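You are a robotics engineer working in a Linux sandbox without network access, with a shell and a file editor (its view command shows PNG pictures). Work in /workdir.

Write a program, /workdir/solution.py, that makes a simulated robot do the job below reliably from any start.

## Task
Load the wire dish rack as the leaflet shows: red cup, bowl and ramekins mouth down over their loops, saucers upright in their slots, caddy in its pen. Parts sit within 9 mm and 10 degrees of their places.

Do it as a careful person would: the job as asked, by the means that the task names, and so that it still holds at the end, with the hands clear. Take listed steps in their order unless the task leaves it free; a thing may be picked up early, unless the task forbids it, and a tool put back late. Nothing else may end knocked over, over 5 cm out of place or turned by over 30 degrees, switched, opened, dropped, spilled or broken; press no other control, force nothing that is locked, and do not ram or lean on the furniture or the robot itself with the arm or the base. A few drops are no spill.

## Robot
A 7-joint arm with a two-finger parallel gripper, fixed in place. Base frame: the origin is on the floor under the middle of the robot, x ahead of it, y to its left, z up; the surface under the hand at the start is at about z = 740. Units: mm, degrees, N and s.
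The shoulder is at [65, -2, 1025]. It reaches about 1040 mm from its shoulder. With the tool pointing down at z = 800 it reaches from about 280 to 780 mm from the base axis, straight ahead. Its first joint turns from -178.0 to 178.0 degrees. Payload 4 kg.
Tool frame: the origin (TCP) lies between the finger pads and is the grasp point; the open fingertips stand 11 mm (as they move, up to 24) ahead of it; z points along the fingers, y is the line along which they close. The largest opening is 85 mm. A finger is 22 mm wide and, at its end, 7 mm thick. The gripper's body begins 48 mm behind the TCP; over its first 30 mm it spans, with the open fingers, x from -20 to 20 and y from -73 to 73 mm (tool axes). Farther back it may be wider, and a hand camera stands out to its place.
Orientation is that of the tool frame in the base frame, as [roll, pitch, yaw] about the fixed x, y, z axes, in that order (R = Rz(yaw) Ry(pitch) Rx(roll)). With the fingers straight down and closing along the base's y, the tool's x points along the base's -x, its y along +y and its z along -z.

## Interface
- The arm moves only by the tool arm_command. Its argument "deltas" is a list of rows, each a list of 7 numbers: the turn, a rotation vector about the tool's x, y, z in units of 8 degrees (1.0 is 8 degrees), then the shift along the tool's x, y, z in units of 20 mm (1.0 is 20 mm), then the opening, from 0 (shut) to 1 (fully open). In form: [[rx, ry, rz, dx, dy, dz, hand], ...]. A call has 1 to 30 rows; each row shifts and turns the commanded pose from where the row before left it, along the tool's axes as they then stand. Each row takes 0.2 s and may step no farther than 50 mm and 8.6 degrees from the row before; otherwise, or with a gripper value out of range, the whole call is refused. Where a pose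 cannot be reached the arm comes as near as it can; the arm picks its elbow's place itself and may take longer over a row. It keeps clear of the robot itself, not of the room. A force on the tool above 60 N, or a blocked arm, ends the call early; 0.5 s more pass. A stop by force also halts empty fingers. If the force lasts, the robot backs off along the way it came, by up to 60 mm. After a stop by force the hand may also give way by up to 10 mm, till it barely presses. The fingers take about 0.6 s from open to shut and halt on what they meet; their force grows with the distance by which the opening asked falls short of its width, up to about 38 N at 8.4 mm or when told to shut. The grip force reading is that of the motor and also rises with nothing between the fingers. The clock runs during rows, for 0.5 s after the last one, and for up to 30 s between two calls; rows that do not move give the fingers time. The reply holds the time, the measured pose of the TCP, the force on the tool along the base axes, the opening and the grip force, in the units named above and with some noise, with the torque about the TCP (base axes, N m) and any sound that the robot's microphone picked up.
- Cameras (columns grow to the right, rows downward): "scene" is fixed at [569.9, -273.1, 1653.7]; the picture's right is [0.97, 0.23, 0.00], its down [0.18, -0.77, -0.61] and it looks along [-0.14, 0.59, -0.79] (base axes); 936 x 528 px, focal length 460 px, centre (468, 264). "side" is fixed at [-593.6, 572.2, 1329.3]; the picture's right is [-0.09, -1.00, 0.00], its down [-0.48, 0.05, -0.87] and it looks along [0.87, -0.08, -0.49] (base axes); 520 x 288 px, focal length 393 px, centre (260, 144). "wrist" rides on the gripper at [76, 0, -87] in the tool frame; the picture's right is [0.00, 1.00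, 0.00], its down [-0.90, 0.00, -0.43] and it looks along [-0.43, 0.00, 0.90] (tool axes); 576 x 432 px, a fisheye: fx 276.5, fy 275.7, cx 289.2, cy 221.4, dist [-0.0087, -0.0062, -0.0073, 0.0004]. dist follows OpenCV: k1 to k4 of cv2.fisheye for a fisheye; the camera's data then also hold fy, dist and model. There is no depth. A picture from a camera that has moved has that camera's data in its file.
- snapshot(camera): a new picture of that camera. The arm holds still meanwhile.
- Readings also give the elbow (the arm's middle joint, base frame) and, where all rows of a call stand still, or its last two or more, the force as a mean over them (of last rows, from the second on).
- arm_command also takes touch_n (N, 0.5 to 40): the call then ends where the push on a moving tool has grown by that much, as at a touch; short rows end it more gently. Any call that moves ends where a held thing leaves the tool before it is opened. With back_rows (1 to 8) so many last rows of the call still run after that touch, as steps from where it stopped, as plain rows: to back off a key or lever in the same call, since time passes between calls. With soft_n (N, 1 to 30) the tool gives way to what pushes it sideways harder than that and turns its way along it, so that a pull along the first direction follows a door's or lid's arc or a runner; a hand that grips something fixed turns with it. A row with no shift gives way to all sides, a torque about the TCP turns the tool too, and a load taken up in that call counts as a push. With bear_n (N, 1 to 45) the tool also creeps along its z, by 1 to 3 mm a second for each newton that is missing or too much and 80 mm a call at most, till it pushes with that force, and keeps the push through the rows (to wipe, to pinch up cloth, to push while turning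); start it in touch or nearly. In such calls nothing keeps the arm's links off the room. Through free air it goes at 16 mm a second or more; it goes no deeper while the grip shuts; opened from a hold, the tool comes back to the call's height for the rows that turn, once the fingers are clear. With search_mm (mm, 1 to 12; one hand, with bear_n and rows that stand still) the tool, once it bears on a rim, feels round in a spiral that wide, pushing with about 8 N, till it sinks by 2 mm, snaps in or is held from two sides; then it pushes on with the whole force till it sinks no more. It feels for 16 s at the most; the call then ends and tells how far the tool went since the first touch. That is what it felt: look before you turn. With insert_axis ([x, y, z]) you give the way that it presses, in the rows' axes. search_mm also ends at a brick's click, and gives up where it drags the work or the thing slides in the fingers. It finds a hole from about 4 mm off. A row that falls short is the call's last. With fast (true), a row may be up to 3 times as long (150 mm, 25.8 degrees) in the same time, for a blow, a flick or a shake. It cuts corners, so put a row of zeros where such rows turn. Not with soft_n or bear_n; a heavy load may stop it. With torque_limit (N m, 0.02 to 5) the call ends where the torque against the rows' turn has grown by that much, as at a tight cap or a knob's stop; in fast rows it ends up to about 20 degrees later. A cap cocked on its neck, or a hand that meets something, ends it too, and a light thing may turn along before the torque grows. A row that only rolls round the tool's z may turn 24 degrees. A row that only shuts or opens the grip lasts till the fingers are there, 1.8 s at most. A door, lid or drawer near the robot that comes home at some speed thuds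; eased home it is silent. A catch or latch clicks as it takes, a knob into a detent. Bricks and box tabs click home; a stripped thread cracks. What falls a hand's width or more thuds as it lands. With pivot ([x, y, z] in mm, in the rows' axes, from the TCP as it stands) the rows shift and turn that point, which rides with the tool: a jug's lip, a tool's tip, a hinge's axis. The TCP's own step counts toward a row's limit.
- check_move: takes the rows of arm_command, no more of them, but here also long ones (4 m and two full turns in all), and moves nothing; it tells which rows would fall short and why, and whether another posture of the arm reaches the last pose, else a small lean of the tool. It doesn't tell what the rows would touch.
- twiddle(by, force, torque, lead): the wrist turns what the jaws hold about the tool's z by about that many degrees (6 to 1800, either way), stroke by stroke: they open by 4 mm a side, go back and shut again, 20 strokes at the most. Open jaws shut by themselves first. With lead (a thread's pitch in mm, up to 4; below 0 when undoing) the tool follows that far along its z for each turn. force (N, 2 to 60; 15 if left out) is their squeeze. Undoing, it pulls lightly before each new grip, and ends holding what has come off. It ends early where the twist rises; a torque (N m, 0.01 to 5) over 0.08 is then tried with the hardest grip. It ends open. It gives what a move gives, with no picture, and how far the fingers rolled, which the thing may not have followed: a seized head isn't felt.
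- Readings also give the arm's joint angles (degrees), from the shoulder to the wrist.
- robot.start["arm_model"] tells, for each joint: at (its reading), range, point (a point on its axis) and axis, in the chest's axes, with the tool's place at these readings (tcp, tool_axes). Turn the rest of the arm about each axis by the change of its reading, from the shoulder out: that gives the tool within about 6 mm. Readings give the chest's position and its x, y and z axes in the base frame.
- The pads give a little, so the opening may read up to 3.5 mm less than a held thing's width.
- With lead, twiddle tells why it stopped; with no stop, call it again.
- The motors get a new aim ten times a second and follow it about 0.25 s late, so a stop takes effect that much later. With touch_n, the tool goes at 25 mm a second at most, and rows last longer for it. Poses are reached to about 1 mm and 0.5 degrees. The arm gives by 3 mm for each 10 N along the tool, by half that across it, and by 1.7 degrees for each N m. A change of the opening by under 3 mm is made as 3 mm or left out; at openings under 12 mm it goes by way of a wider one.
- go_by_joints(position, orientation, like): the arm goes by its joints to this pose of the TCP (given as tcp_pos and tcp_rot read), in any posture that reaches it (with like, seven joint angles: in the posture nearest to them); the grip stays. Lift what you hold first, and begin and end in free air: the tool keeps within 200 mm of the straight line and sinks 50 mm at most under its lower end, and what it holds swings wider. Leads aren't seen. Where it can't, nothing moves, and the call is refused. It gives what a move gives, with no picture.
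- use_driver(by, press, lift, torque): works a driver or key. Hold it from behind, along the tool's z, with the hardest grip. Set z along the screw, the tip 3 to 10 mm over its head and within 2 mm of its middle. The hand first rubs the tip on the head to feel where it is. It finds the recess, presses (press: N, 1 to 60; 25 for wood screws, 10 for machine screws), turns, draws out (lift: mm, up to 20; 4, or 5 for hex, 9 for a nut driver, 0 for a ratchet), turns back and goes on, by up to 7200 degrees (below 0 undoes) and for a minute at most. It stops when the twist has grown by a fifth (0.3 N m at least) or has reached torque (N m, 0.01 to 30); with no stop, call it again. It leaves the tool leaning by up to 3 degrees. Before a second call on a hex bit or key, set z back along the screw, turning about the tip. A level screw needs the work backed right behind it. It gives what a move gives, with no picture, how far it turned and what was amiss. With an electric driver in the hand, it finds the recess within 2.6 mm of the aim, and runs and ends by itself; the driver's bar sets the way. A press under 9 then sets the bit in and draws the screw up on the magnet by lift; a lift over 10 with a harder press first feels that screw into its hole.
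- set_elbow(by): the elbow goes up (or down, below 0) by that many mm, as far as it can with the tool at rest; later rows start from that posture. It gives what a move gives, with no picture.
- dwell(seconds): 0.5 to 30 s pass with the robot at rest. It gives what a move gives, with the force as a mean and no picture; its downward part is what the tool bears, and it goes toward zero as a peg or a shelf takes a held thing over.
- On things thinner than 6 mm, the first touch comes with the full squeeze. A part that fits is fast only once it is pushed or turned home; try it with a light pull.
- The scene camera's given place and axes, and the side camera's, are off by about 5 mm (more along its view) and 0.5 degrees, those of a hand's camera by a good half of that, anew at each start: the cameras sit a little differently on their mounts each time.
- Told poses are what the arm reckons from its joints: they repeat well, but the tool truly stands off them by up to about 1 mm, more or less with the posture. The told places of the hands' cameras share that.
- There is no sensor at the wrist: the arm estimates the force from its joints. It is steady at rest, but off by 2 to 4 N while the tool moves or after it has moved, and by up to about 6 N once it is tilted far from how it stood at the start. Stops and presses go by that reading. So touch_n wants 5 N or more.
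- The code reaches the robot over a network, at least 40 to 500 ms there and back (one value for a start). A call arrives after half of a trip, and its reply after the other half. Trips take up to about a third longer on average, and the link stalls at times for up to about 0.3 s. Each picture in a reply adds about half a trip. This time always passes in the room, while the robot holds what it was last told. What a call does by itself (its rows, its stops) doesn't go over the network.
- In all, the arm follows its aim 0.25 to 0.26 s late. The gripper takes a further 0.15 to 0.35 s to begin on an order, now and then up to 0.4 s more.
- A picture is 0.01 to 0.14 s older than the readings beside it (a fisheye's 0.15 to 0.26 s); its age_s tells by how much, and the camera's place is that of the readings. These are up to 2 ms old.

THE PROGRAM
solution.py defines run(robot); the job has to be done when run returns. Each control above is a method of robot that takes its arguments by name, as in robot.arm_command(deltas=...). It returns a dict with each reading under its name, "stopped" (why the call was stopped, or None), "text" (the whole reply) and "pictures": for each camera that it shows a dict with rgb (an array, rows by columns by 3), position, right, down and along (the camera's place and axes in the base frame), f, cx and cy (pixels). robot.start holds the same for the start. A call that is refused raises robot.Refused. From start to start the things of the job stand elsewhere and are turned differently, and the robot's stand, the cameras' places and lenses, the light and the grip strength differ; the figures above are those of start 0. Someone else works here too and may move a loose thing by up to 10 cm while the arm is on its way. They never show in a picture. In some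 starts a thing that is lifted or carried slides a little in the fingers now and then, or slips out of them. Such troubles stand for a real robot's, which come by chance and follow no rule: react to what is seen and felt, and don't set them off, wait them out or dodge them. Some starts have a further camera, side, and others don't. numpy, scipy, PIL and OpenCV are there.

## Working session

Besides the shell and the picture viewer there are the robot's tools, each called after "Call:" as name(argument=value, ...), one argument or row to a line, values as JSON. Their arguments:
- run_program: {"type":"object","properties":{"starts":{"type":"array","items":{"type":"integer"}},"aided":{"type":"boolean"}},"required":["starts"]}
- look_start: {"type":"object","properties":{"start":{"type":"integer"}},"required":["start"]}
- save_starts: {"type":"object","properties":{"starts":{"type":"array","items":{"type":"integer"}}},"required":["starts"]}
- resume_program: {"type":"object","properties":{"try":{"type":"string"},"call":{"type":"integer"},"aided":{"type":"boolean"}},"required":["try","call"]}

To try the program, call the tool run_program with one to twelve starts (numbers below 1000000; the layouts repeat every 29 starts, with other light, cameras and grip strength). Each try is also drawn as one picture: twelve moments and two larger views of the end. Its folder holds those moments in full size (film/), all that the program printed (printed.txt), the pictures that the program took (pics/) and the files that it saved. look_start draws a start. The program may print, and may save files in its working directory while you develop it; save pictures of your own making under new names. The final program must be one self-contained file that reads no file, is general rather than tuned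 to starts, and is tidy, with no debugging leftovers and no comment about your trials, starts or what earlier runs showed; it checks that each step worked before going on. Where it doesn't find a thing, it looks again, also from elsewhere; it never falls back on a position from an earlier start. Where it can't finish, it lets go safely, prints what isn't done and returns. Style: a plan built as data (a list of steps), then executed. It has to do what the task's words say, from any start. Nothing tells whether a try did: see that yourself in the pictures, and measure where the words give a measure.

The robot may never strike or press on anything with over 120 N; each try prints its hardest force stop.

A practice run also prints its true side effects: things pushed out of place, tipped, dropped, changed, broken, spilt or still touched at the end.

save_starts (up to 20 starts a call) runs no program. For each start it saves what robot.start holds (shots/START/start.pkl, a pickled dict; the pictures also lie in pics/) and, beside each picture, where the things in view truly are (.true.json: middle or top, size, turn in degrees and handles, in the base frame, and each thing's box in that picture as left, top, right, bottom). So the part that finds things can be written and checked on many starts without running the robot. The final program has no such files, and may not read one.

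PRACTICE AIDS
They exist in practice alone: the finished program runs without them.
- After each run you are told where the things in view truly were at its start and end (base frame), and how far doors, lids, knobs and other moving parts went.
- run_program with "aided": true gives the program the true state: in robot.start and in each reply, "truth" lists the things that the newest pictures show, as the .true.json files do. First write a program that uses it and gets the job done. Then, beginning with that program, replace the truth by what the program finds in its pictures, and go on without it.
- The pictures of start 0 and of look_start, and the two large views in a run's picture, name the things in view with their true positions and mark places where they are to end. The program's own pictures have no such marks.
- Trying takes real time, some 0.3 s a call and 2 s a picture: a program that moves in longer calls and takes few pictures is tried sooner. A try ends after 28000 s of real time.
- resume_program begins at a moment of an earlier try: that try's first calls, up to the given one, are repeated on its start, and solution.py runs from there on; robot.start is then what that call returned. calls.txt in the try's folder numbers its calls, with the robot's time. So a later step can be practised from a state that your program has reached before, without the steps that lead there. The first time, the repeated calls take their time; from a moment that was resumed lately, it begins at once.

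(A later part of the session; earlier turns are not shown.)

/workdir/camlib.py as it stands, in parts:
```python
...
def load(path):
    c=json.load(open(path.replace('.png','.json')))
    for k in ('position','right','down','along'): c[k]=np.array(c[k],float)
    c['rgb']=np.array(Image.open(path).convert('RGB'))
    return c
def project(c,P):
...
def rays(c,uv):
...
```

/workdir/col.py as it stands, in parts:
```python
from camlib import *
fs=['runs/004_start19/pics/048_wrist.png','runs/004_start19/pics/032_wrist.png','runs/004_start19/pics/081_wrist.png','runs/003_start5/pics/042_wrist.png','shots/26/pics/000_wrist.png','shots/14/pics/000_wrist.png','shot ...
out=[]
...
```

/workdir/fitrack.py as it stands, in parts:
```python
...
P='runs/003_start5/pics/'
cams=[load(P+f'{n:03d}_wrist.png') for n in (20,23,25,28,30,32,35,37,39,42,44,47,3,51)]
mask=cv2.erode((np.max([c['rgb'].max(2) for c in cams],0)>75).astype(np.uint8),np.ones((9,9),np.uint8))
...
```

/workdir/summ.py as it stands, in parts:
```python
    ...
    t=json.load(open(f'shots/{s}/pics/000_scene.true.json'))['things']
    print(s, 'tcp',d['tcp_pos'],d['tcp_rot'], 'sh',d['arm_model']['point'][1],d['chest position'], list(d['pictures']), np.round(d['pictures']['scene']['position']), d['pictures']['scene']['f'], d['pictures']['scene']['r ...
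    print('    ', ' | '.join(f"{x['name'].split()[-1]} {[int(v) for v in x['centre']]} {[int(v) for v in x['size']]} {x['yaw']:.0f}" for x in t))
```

View /workdir/v/a.png

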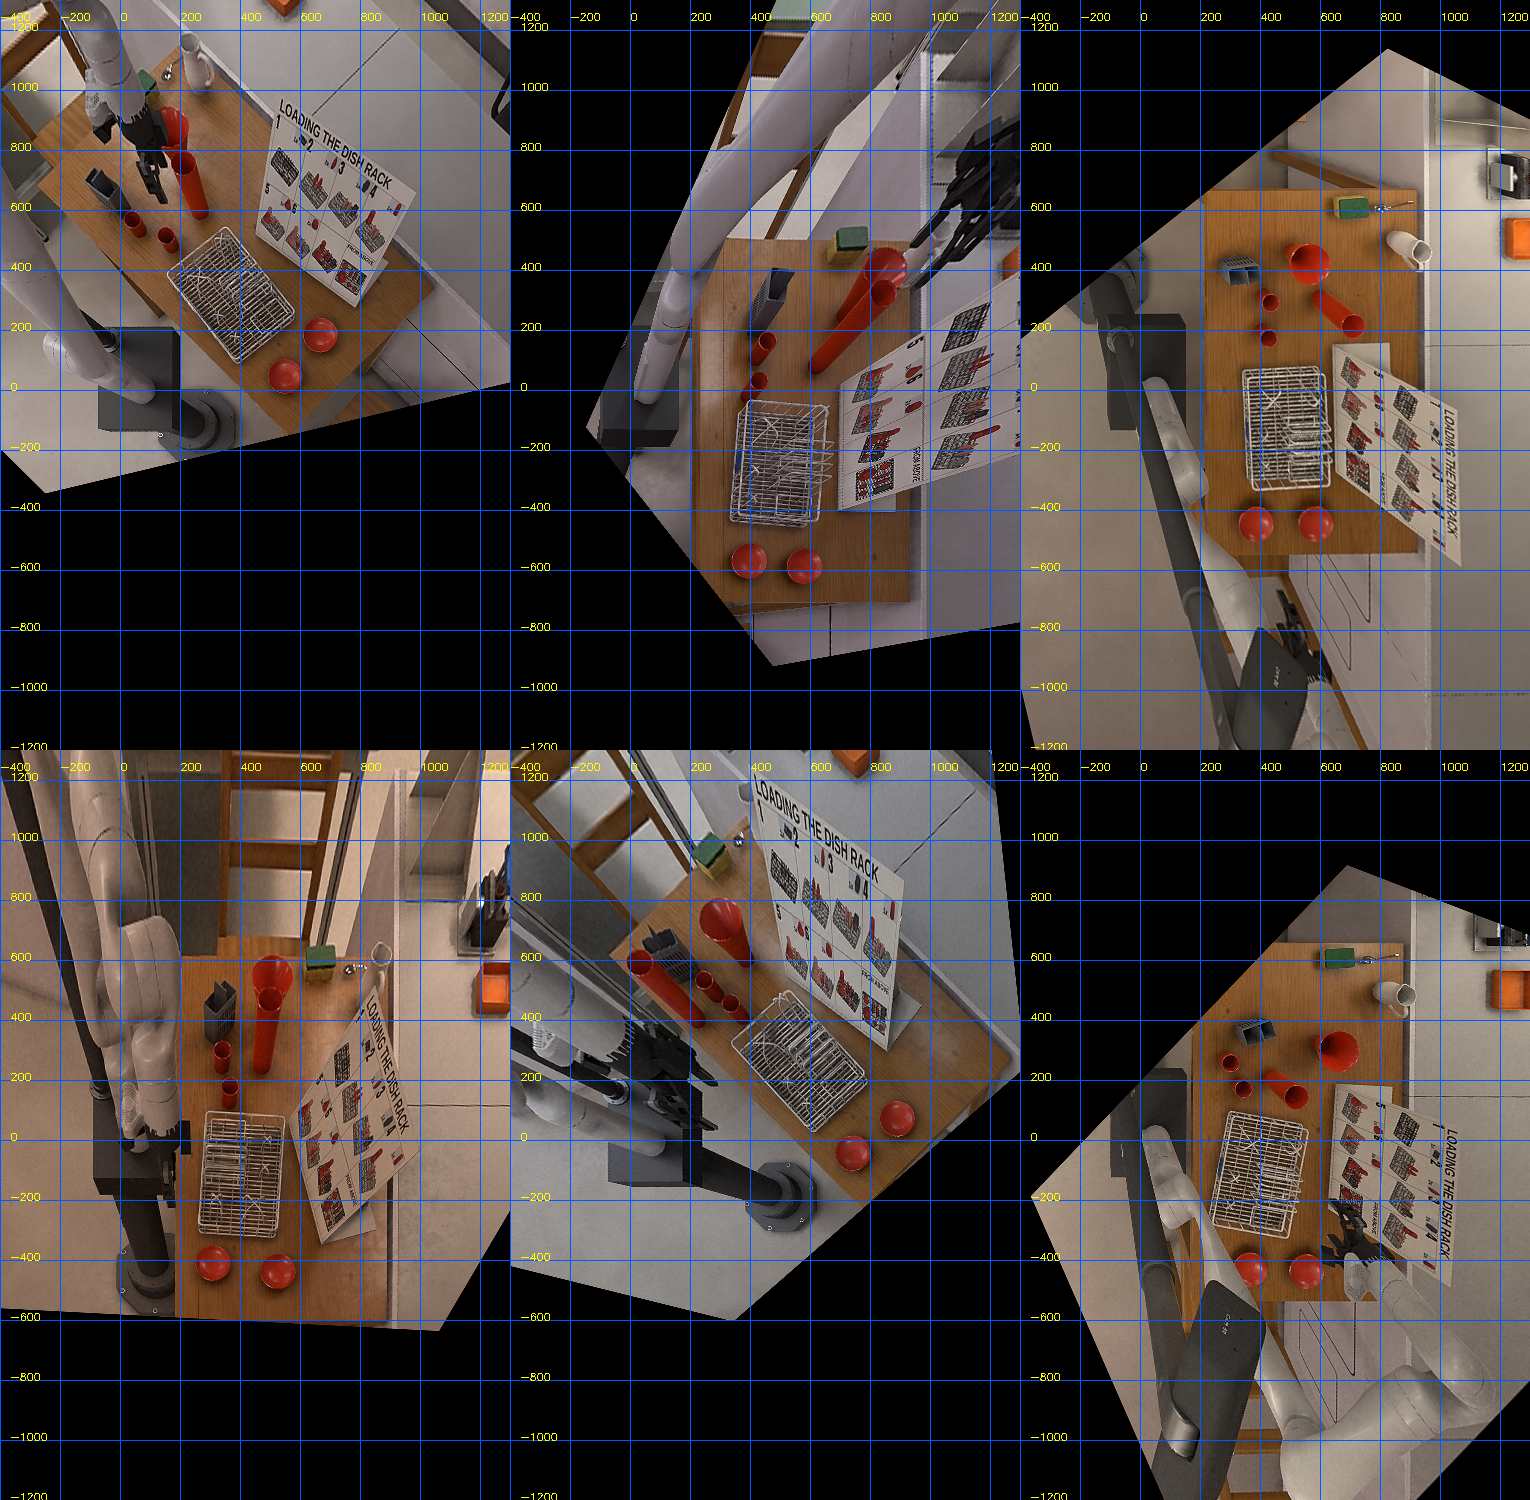

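View /workdir/v/b.png

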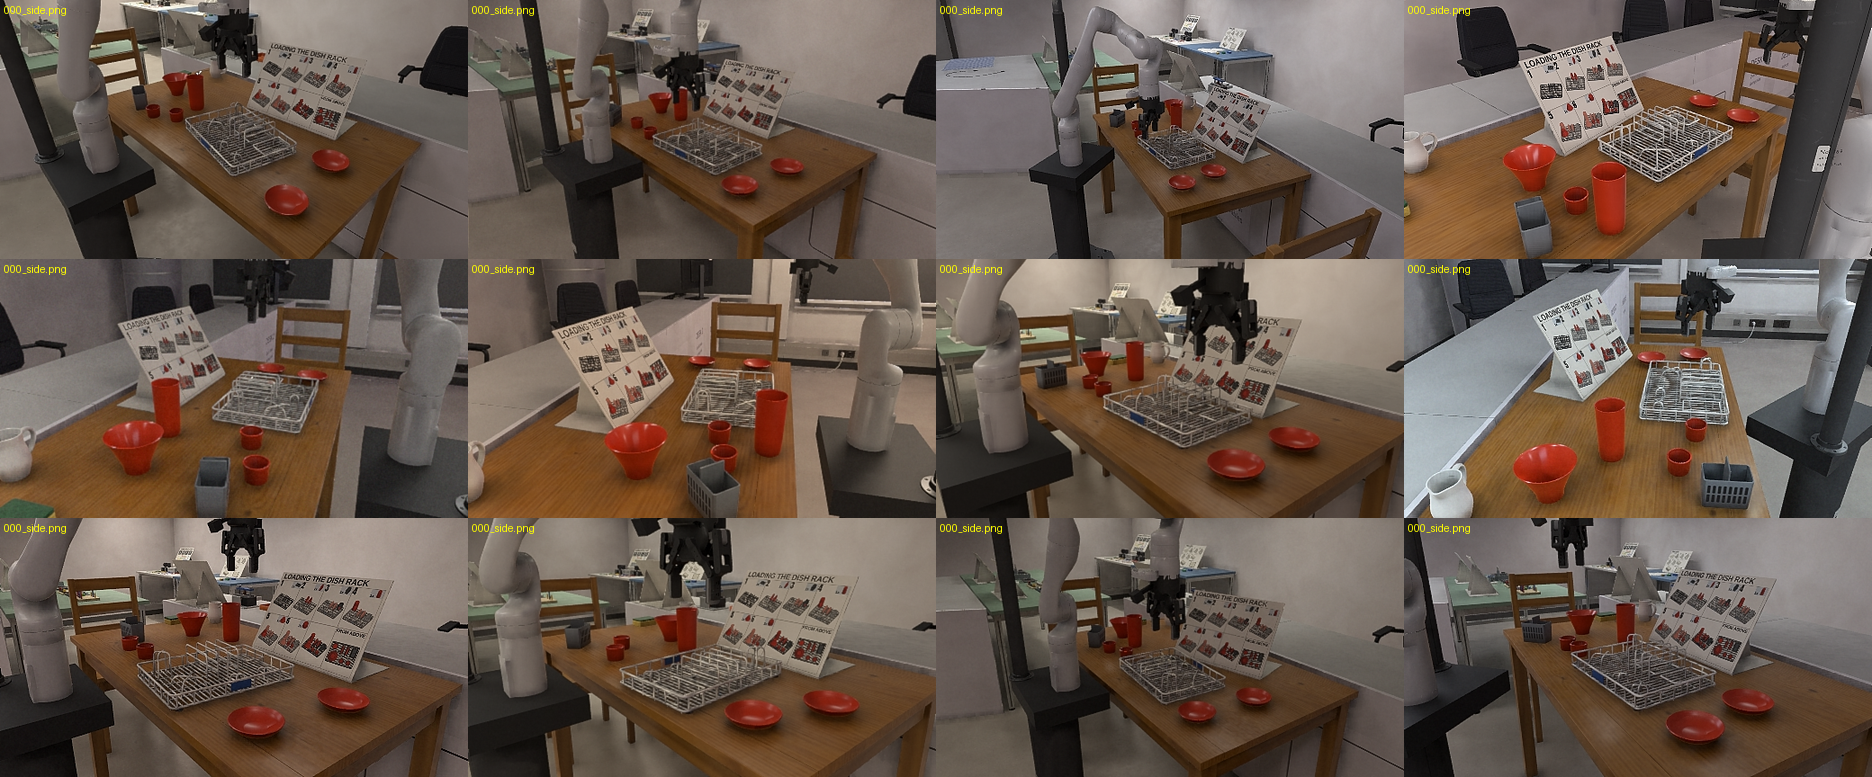

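```bash
cd /workdir; cat > fitprof.py <<'E'
from camlib import *
from scipy.optimize import least_squares
from scipy.spatial.transform import Rotation as Rot
import pickle
P='runs/004_start19/pics/'
def edges(c):
    im=cv2.GaussianBlur(c['rgb'].astype(np.float32),(0,0),0.6); r,g,b=im.transpose(2,0,1)
    sat=(r-g)/(r+8); 
    S=4; big=cv2.resize(sat,None,fx=S,fy=S,interpolation=cv2.INTER_CUBIC)
    cs,_=cv2.findContours((big>0.53).astype(np.uint8),cv2.RETR_EXTERNAL,cv2.CHAIN_APPROX_NONE)
    return np.concatenate([(k[::4,0]+.5)/S-.5 for k in cs if len(k)>150])
def raydist(c,uv,p,prof,a=np.array([0,0,1.])):
    d=rays(c,uv); o=c['position']-p
    t0=-(d@(o-a*prof[-1,1]/2)); t=t0[:,None]+np.linspace(-90,90,241)
    X=o+d[:,None]*t[...,None]; h=X@a; r=np.sqrt(np.maximum((X*X).sum(-1)-h*h,0))
    poly=np.vstack([[0,0],prof,[0,prof[-1,1]]]); Q=np.stack([r,h],-1); best=np.full(r.shape,1e9)
    for A,B in zip(poly[:-1],poly[1:]):
        s=np.clip((Q-A)@(B-A)/((B-A)@(B-A)),0,1); best=np.minimum(best,np.linalg.norm(Q-A-s[...,None]*(B-A),axis=-1))
    inside=(h>0)&(h<prof[-1,1])&(r<np.interp(h,prof[:,1],prof[:,0]))
    return np.where(inside,-best,best).min(1)
objs={'bowl':((576,326),[0,3,10,20,30,45,60,75,85,89],[21,24,27,30,34,42,50,58,63,63],(32,37,48,42)),
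 'cup':((705,145),[0,3,10,30,60,100,140,146],[24,27,28,30,32,34,35.5,35.5],(42,48,63,32)),
 'ram':((388,143),[0,3,12,25,36,42],[21,24,25,27,28,28.5],(53,58,37,68)),
 'sau':((553,-443),[0,8,16,23,26],[30,42,51,56.5,56.5],(81,))}
out=[]
for name,(xy,hs,rs,pics) in objs.items():
    cams=[load(P+f'{n:03d}_wrist.png') for n in pics]; hs=np.array(hs,float); rs=np.array(rs,float)
    v0=np.r_[xy,740,rs]; v=v0.copy(); E=[edges(c) for c in cams]
    for gate in (7,3,2):
        U=[e[abs(raydist(c,e,v[:3],np.c_[v[3:],hs]))<gate] for c,e in zip(cams,E)]
        def f(v):
            sl=np.diff(v[3:])/np.diff(hs)
            return np.r_[np.concatenate([raydist(c,u,v[:3],np.c_[v[3:],hs]) for c,u in zip(cams,U)]),(v-v0)*.15,(v[2]-740)*1.,np.diff(sl)[1:-1]*3]
        v=least_squares(f,v,loss='soft_l1',f_scale=.5,max_nfev=8,diff_step=None).x
    print(name,v[:3].round(1),list(zip(v[3:].round(1).tolist(),hs.tolist())),[ (len(u),np.median(abs(raydist(c,u,v[:3],np.c_[v[3:],hs]))).round(2)) for c,u in zip(cams,U)])
    c=cams[0 if name!='ram' else 1]; im=cv2.resize(c['rgb'],None,fx=3,fy=3,interpolation=cv2.INTER_CUBIC)
    th=np.linspace(0,2*np.pi,60)
    for r,h in zip(v[3:],hs):
        for u in project(c,v[:3]+np.c_[r*np.cos(th),r*np.sin(th),0*th+h]): cv2.circle(im,(int(u[0]*3+1.5),int(u[1]*3+1.5)),1,(0,255,0),-1)
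    out.append(im[280:980,530:1230])
Image.fromarray(np.vstack([np.hstack(out[:2]),np.hstack(out[2:])])).save('v/a.png')
E
time python3 fitprof.py
```

```text
bowl [577.2 327.7 738.1] [(0.2, 0.0), (29.2, 3.0), (19.8, 10.0), (31.0, 20.0), (34.4, 30.0), (40.7, 45.0), (47.0, 60.0), (54.2, 75.0), (-3.7, 85.0), (68.5, 89.0)] [(447, np.float64(0.08)), (447, np.float64(0.08)), (335, np.float64(0.09)), (253, np.float64(0.11))]
cup [704.6 146.4 739.8] [(24.9, 0.0), (28.9, 3.0), (30.4, 10.0), (31.5, 30.0), (31.6, 60.0), (32.3, 100.0), (32.8, 140.0), (35.9, 146.0)] [(531, np.float64(0.37)), (333, np.float64(0.24)), (156, np.float64(0.99)), (191, np.float64(0.44))]
ram [388.5 145.1 736.6] [(-221.2, 0.0), (25.7, 3.0), (-6.3, 12.0), (-48.3, 25.0), (-85.5, 36.0), (37.5, 42.0)] [(269, np.float64(0.09)), (241, np.float64(0.09)), (165, np.float64(0.12)), (231, np.float64(0.09))]
sau [ 550.9 -441.1  740. ] [(6.7, 0.0), (37.7, 8.0), (21.2, 16.0), (7.5, 23.0), (58.8, 26.0)] [(471, np.float64(0.06))]
real	1m27.720s
user	1m29.462s
sys	0m0.332s
```

View /workdir/v/a.png

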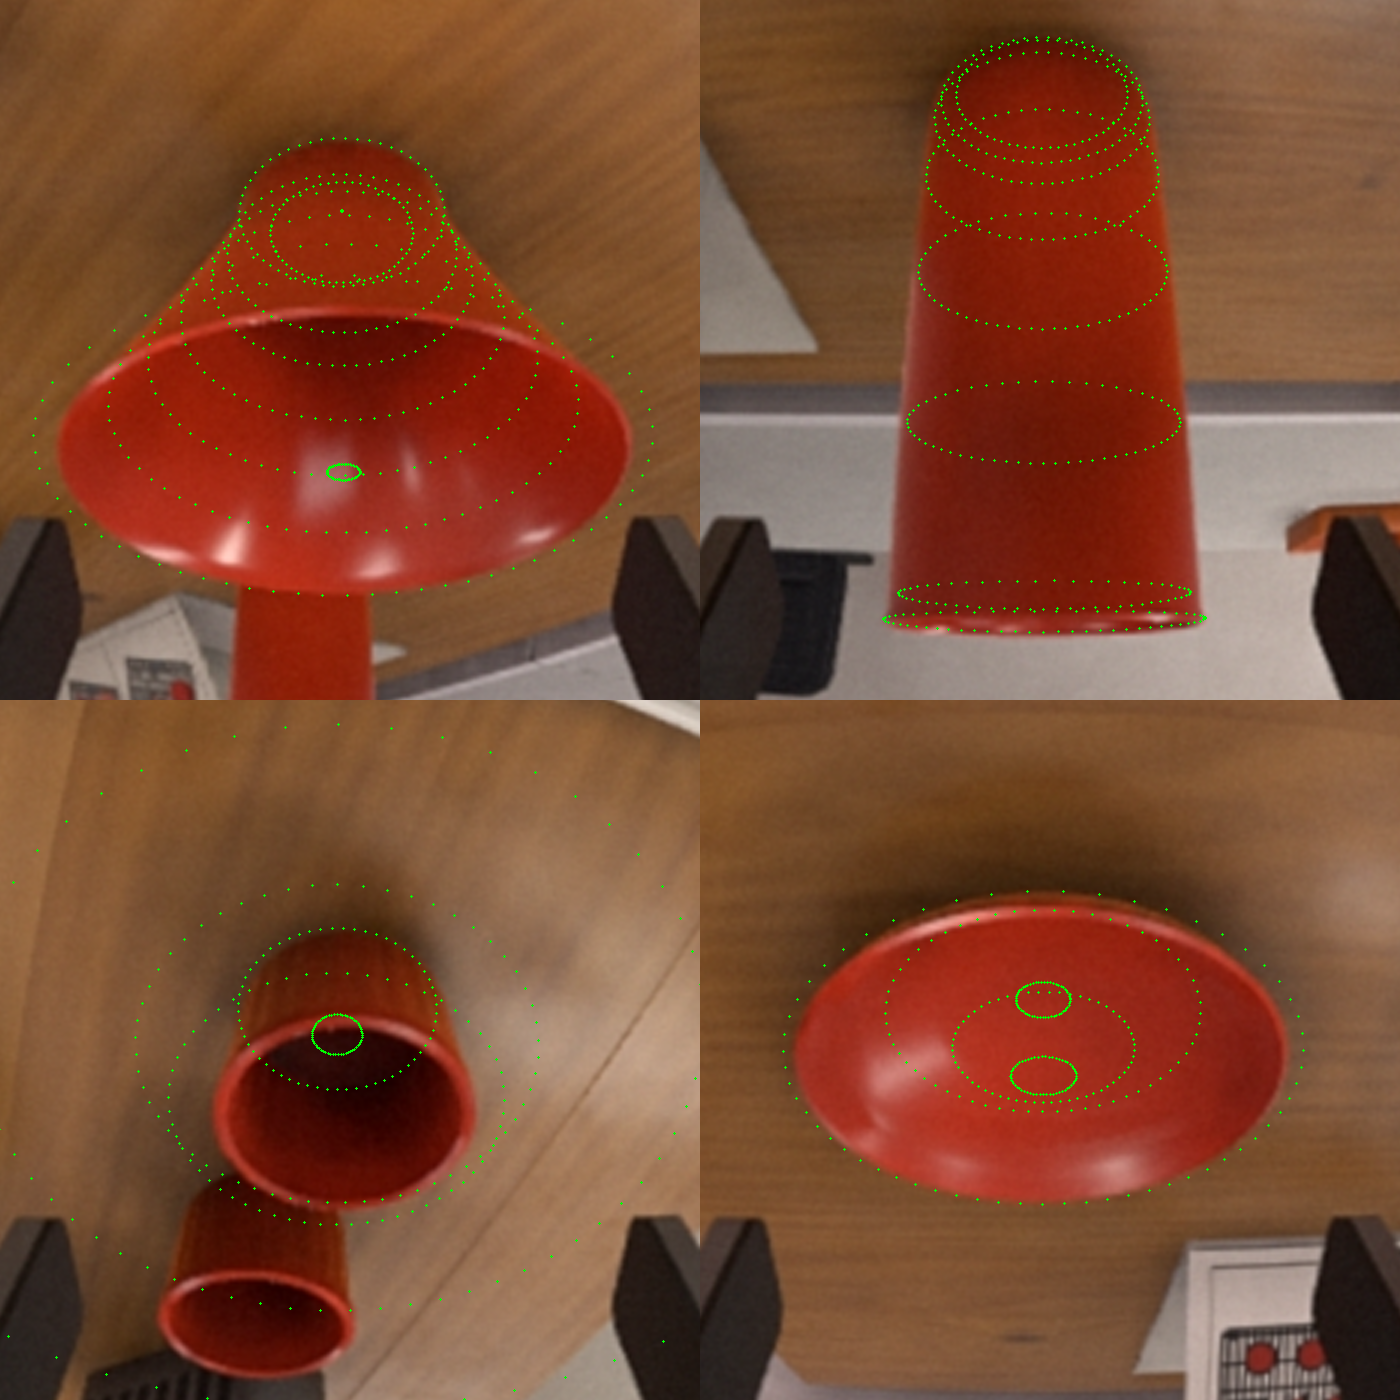

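```bash
cd /workdir; cat > col.py <<'E'
from camlib import *
fs=['runs/004_start19/pics/048_wrist.png','runs/004_start19/pics/032_wrist.png','runs/004_start19/pics/058_wrist.png','runs/003_start5/pics/042_wrist.png','shots/26/pics/000_scene.png','shots/14/pics/000_wrist.png','shots/20/pics/000_scene.png','shots/0/pics/000_wrist.png','shots/22/pics/000_side.png','runs/004_start19/pics/063_wrist.png']
out=[]
def tones(im):
    p=im[::2,::2].reshape(-1,3); p=p[(p.sum(1)>130)&(p.max(1)<245)]
    c=np.log(p[:,1:]+1)-np.log(p[:,:1]+1)
    wood=np.array([-.43,-1.0]); grey=np.array([-.1,-.15])
    for rad in (.45,.3,.2,.15):
        dw=np.linalg.norm((c-wood)*[1.6,.7],axis=1); dg=np.linalg.norm((c-grey)*[1.3,1],axis=1)
        wood=np.median(c[(dw<rad)&(dw<dg)],0); grey=np.median(c[(dg<rad)&(dg<dw)],0)
    return np.exp(np.r_[0,wood]),np.exp(np.r_[0,grey])
for f in fs:
    im=cv2.GaussianBlur(load(f)['rgb'].astype(np.float32),(0,0),0.8)
    wood,grey=tones(im); print(f,wood.round(2),grey.round(2))
    im=im/grey; w=wood/grey; k=(w[1]-w[2])/(1-w[2])
    r,g,b=im[...,0],im[...,1],im[...,2]
    e=(k*r+(1-k)*b-g)/(r+10); y=(g-b)/(r+10)/(w[1]-w[2])
    a=cv2.applyColorMap(np.clip((e+.1)*2*255,0,255).astype(np.uint8),cv2.COLORMAP_TURBO)[...,::-1]
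    h=cv2.applyColorMap(np.clip((y+.3)/1.6*255,0,255).astype(np.uint8),cv2.COLORMAP_TURBO)[...,::-1]
    out.append(np.hstack([cv2.resize(x,(312,234)) for x in (np.clip(im,0,255).astype(np.uint8),a,h)]))
Image.fromarray(np.hstack([np.vstack(out[:5]),np.vstack(out[5:])])).save('v/a.png')
E
python3 col.py
```

```text
runs/004_start19/pics/048_wrist.png [1.   0.66 0.37] [1.   0.91 0.85]
runs/004_start19/pics/032_wrist.png [1.   0.65 0.35] [1.   0.91 0.87]
runs/004_start19/pics/058_wrist.png [1.   0.69 0.44] [1.   0.92 0.87]
runs/003_start5/pics/042_wrist.png [1.   0.56 0.26] [1.   0.78 0.72]
shots/26/pics/000_scene.png [1.   0.59 0.29] [1.   0.81 0.68]
shots/14/pics/000_wrist.png [1.   0.64 0.3 ] [1.  0.9 0.8]
shots/20/pics/000_scene.png [1.   0.66 0.33] [1.   0.92 0.86]
shots/0/pics/000_wrist.png [1.   0.65 0.39] [1.   0.89 0.85]
shots/22/pics/000_side.png [1.   0.72 0.4 ] [1.   1.03 1.06]
runs/004_start19/pics/063_wrist.png [1.   0.66 0.39] [1.   0.91 0.87]
```

View /workdir/v/a.png

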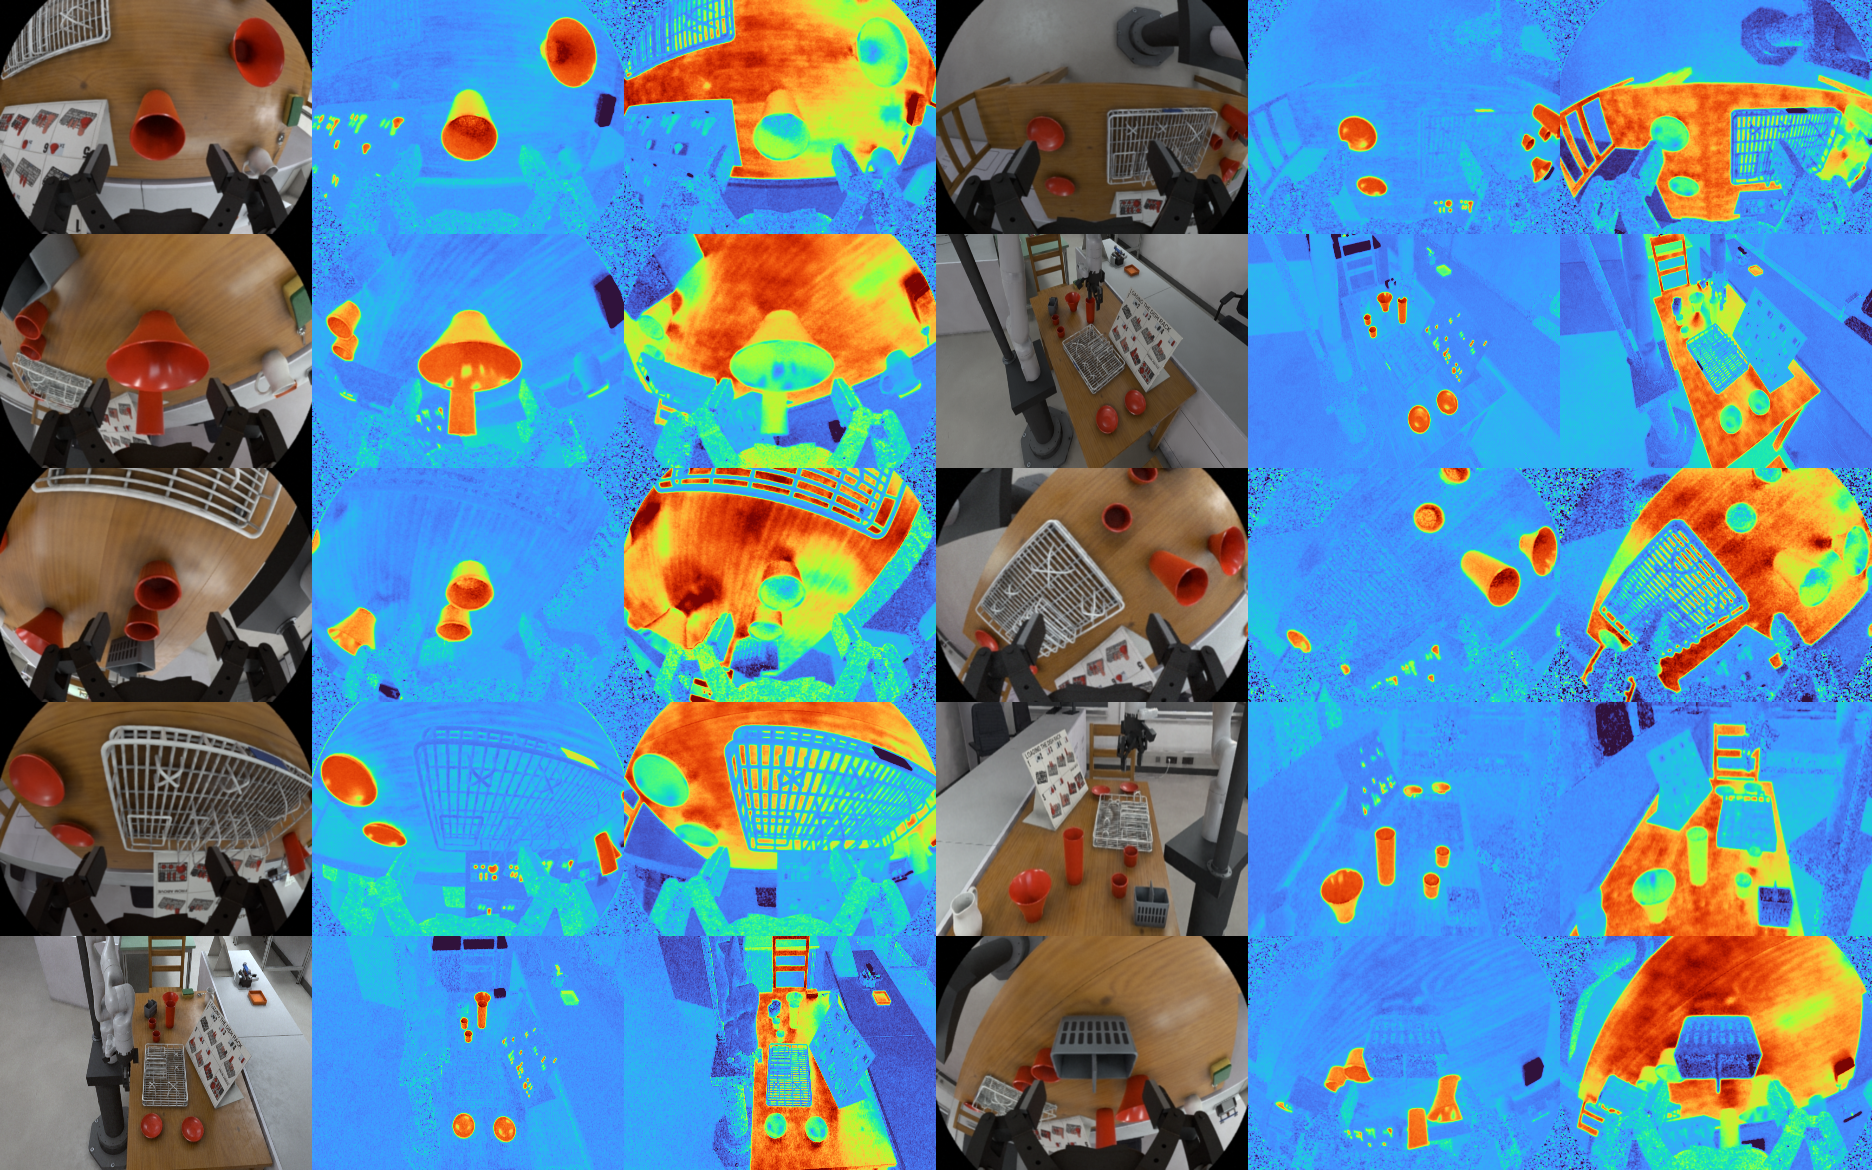

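```bash
cd /workdir; mkdir -p src; cat > src/10_geometry.py <<'E'
import math
from dataclasses import dataclass, field

import cv2
import numpy as np
from scipy.spatial.transform import Rotation

# ---------------------------------------------------------------- geometry

X, Y, Z = np.eye(3)


def unit(v):
    v = np.asarray(v, float)
    return v / (np.linalg.norm(v, axis=-1, keepdims=True) + 1e-12)


def pose(R=None, p=(0, 0, 0)):
    T = np.eye(4)
    if R is not None:
        T[:3, :3] = R
    T[:3, 3] = p
    return T


def shift(x, y, z):
    return pose(None, (x, y, z))


def turn(axis, degrees):
    return pose(Rotation.from_rotvec(unit(axis) * math.radians(degrees)).as_matrix())


def inverse(T):
    return pose(T[:3, :3].T, -T[:3, :3].T @ T[:3, 3])


def apply(T, points):
    """Points (n, 3) carried by one pose or by a stack of poses."""
    return points @ np.swapaxes(T[..., :3, :3], -1, -2) + T[..., None, :3, 3]


def angle(a, b):
    return math.degrees(math.acos(np.clip(unit(a) @ unit(b), -1, 1)))


def heading(v):
    return math.degrees(math.atan2(v[1], v[0]))


def swing(a, b):
    """The shortest turn that takes direction a to direction b."""
    axis = np.cross(a, b)
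    if np.linalg.norm(axis) < 1e-9:
        axis = np.cross(a, X if abs(unit(a)[0]) < 0.9 else Y)
    return turn(axis, angle(a, b))


def rotvec(A, B):
    """The turn from pose A to pose B, in A's axes (radians)."""
    return Rotation.from_matrix(A[:3, :3].T @ B[:3, :3]).as_rotvec()


def between(A, B, mm, degrees):
    """Poses from A (left out) to B in even steps no longer than the given ones."""
    w, d = rotvec(A, B), B[:3, 3] - A[:3, 3]
    n = max(1, math.ceil(np.linalg.norm(d) / mm), math.ceil(math.degrees(np.linalg.norm(w)) / degrees))
    s = np.arange(1, n + 1)[:, None] / n
    out = np.tile(np.eye(4), (n, 1, 1))
    out[:, :3, :3] = A[:3, :3] @ Rotation.from_rotvec(s * w).as_matrix()
    out[:, :3, 3] = A[:3, 3] + s * d
    return out


def corners(lo, hi):
    return np.array([[x, y, z] for x in (lo[0], hi[0]) for y in (lo[1], hi[1]) for z in (lo[2], hi[2])], float)


def tool_pose(reading):
    return pose(Rotation.from_euler('xyz', reading['tcp_rot'], degrees=True).as_matrix(), reading['tcp_pos'])

E
cat > src/40_chain.py <<'E'

# ---------------------------------------------------------------- the arm's kinematics

class Chain:
    """Forward and inverse kinematics, for stacks of postures (radians)."""

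    def __init__(self, start):
        model = start['arm_model']
        chest = pose(np.array(start['chest axes']).T, start['chest position'])
        self.at = np.radians(model['at'])
        self.low, self.high = np.radians(model['range']).T
        self.axes = unit(np.array(model['axis']) @ chest[:3, :3].T)
        self.points = apply(chest, np.array(model['point'], float))
        self.tool = tool_pose(start)
        self.skew = np.cross(self.axes[:, None, :], -np.eye(3))
        self.shoulder = self.points[1]

    def forward(self, q):
        """The tool's poses, and each joint's axis and point."""
        n = len(q)
        R, p = np.tile(np.eye(3), (n, 1, 1)), np.zeros((n, 3))
        axes, points = np.empty((n, 7, 3)), np.empty((n, 7, 3))
        sin, cos = np.sin(q - self.at)[..., None, None], np.cos(q - self.at)[..., None, None]
        for j, K in enumerate(self.skew):
            axes[:, j], points[:, j] = R @ self.axes[j], R @ self.points[j] + p
            R = R @ (np.eye(3) + sin[:, j] * K + (1 - cos[:, j]) * (K @ K))
            p = points[:, j] - R @ self.points[j]
        T = np.tile(np.eye(4), (n, 1, 1))
        T[:, :3, :3], T[:, :3, 3] = R @ self.tool[:3, :3], R @ self.tool[:3, 3] + p
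        return T, axes, points

    def solve(self, q, goal, rounds):
        """The postures next to q that reach the goal poses, and by how much they miss (mm)."""
        for k in range(rounds + 1):
            T, axes, points = self.forward(q)
            w = Rotation.from_matrix(goal[..., :3, :3] @ np.swapaxes(T[:, :3, :3], 1, 2)).as_rotvec()
            error = np.hstack([(goal[..., :3, 3] - T[:, :3, 3]) / 300, w])
            if k == rounds:
                return q, np.linalg.norm(error, axis=1) * 300
            J = np.concatenate([np.cross(axes, T[:, None, :3, 3] - points) / 300, axes], axis=2)
            step = (J @ np.linalg.solve(np.swapaxes(J, 1, 2) @ J + 4e-4 * np.eye(6), error[..., None]))[..., 0]
            q = q + step / np.maximum(1, abs(step).max(1, keepdims=True) / 0.5)

E
cat > t_chain.py <<'E'
import pickle,re
exec(open('src/10_geometry.py').read()+open('src/40_chain.py').read())
s=pickle.load(open('shots/19/start.pkl','rb')); ch=Chain(s)
log=pickle.load(open('runs/004_start19/log.pkl','rb'))
print(log[0][2].keys())
np.set_printoptions(precision=2,suppress=True,linewidth=150)
for c,p,r in log[::2]:
    T,a,P=ch.forward(np.radians([r['joint angles']])); M=tool_pose(r)
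    print(T[0,:3,3]-M[:3,3],np.degrees(rotvec(T[0],M)),P[0,3]-r['elbow'])
T,a,P=ch.forward(np.zeros((1,7))); print(T[0],a[0],P[0])
E
python3 t_chain.py
```

```text
dict_keys(['stopped', 'text', 'taken', 'truth'])Traceback (most recent call last):
  File "/workdir/t_chain.py", line 8, in <module>
    T,a,P=ch.forward(np.radians([r['joint angles']])); M=tool_pose(r)
                                 ~^^^^^^^^^^^^^^^^
KeyError: 'joint angles'
```

```bash
cd /workdir; cat > t_chain.py <<'E'
import pickle,re
exec(open('src/10_geometry.py').read()+open('src/40_chain.py').read())
s=pickle.load(open('shots/19/start.pkl','rb')); ch=Chain(s)
log=pickle.load(open('runs/004_start19/log.pkl','rb'))
print(log[0][2]['text'],log[0][2]['taken'], {k:v for k,v in log[2][1].items() if k!='rgb'})
np.set_printoptions(precision=2,suppress=True,linewidth=150)
E=[]
for l in open('runs/004_start19/printed.txt'):
    m=re.findall(r'\[[^\]]*\]',l)
    if len(m)==3 and 'None' in l:
        p,o,q=map(eval,m)
        T,a,P=ch.forward(np.radians([q])); M=tool_pose(dict(tcp_pos=p,tcp_rot=o))
        E.append(np.r_[T[0,:3,3]-M[:3,3],np.degrees(rotvec(T[0],M))])
print(np.abs(E).max(0),np.std(E,0))
T,a,P=ch.forward(np.zeros((1,7))); print(T[0],a[0],P[0])
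E
python3 t_chain.py
```

```text
taken  {'position': array([ 203.4,  476.3, 1189. ]), 'right': array([0.8781, 0.4784, 0.0037]), 'down': array([ 0.4719, -0.865 , -0.1711]), 'along': array([-0.0786,  0.152 , -0.9853]), 'f': 276.5, 'cx': 289.2, 'cy': 221.4, 'fy': 275.7, 'dist': array([-0.0087, -0.0062, -0.0073,  0.0004]), 'model': 'fisheye', 'age_s': 0.211}
[0.94 1.11 0.81 0.11 0.15 0.16] [0.36 0.4  0.34 0.04 0.06 0.06]
[[  -1.      0.     -0.     60.12]
 [  -0.     -1.     -0.      1.37]
 [  -0.     -0.      1.   2069.85]
 [   0.      0.      0.      1.  ]] [[ 0.  0.  1.]
 [ 0.  1.  0.]
 [-0. -0. -1.]
 [ 0.  1. -0.]
 [ 0.  0. -1.]
 [ 0.  1. -0.]
 [ 0. -0. -1.]] [[  60.1    -0.02  896.5 ]
 [  60.08   -5.35 1024.9 ]
 [  60.07  -11.76 1235.33]
 [  60.1    -5.37 1445.69]
 [  60.09    0.98 1654.05]
 [  60.04    1.14 1760.05]
 [  60.08    1.28 1927.55]]
```

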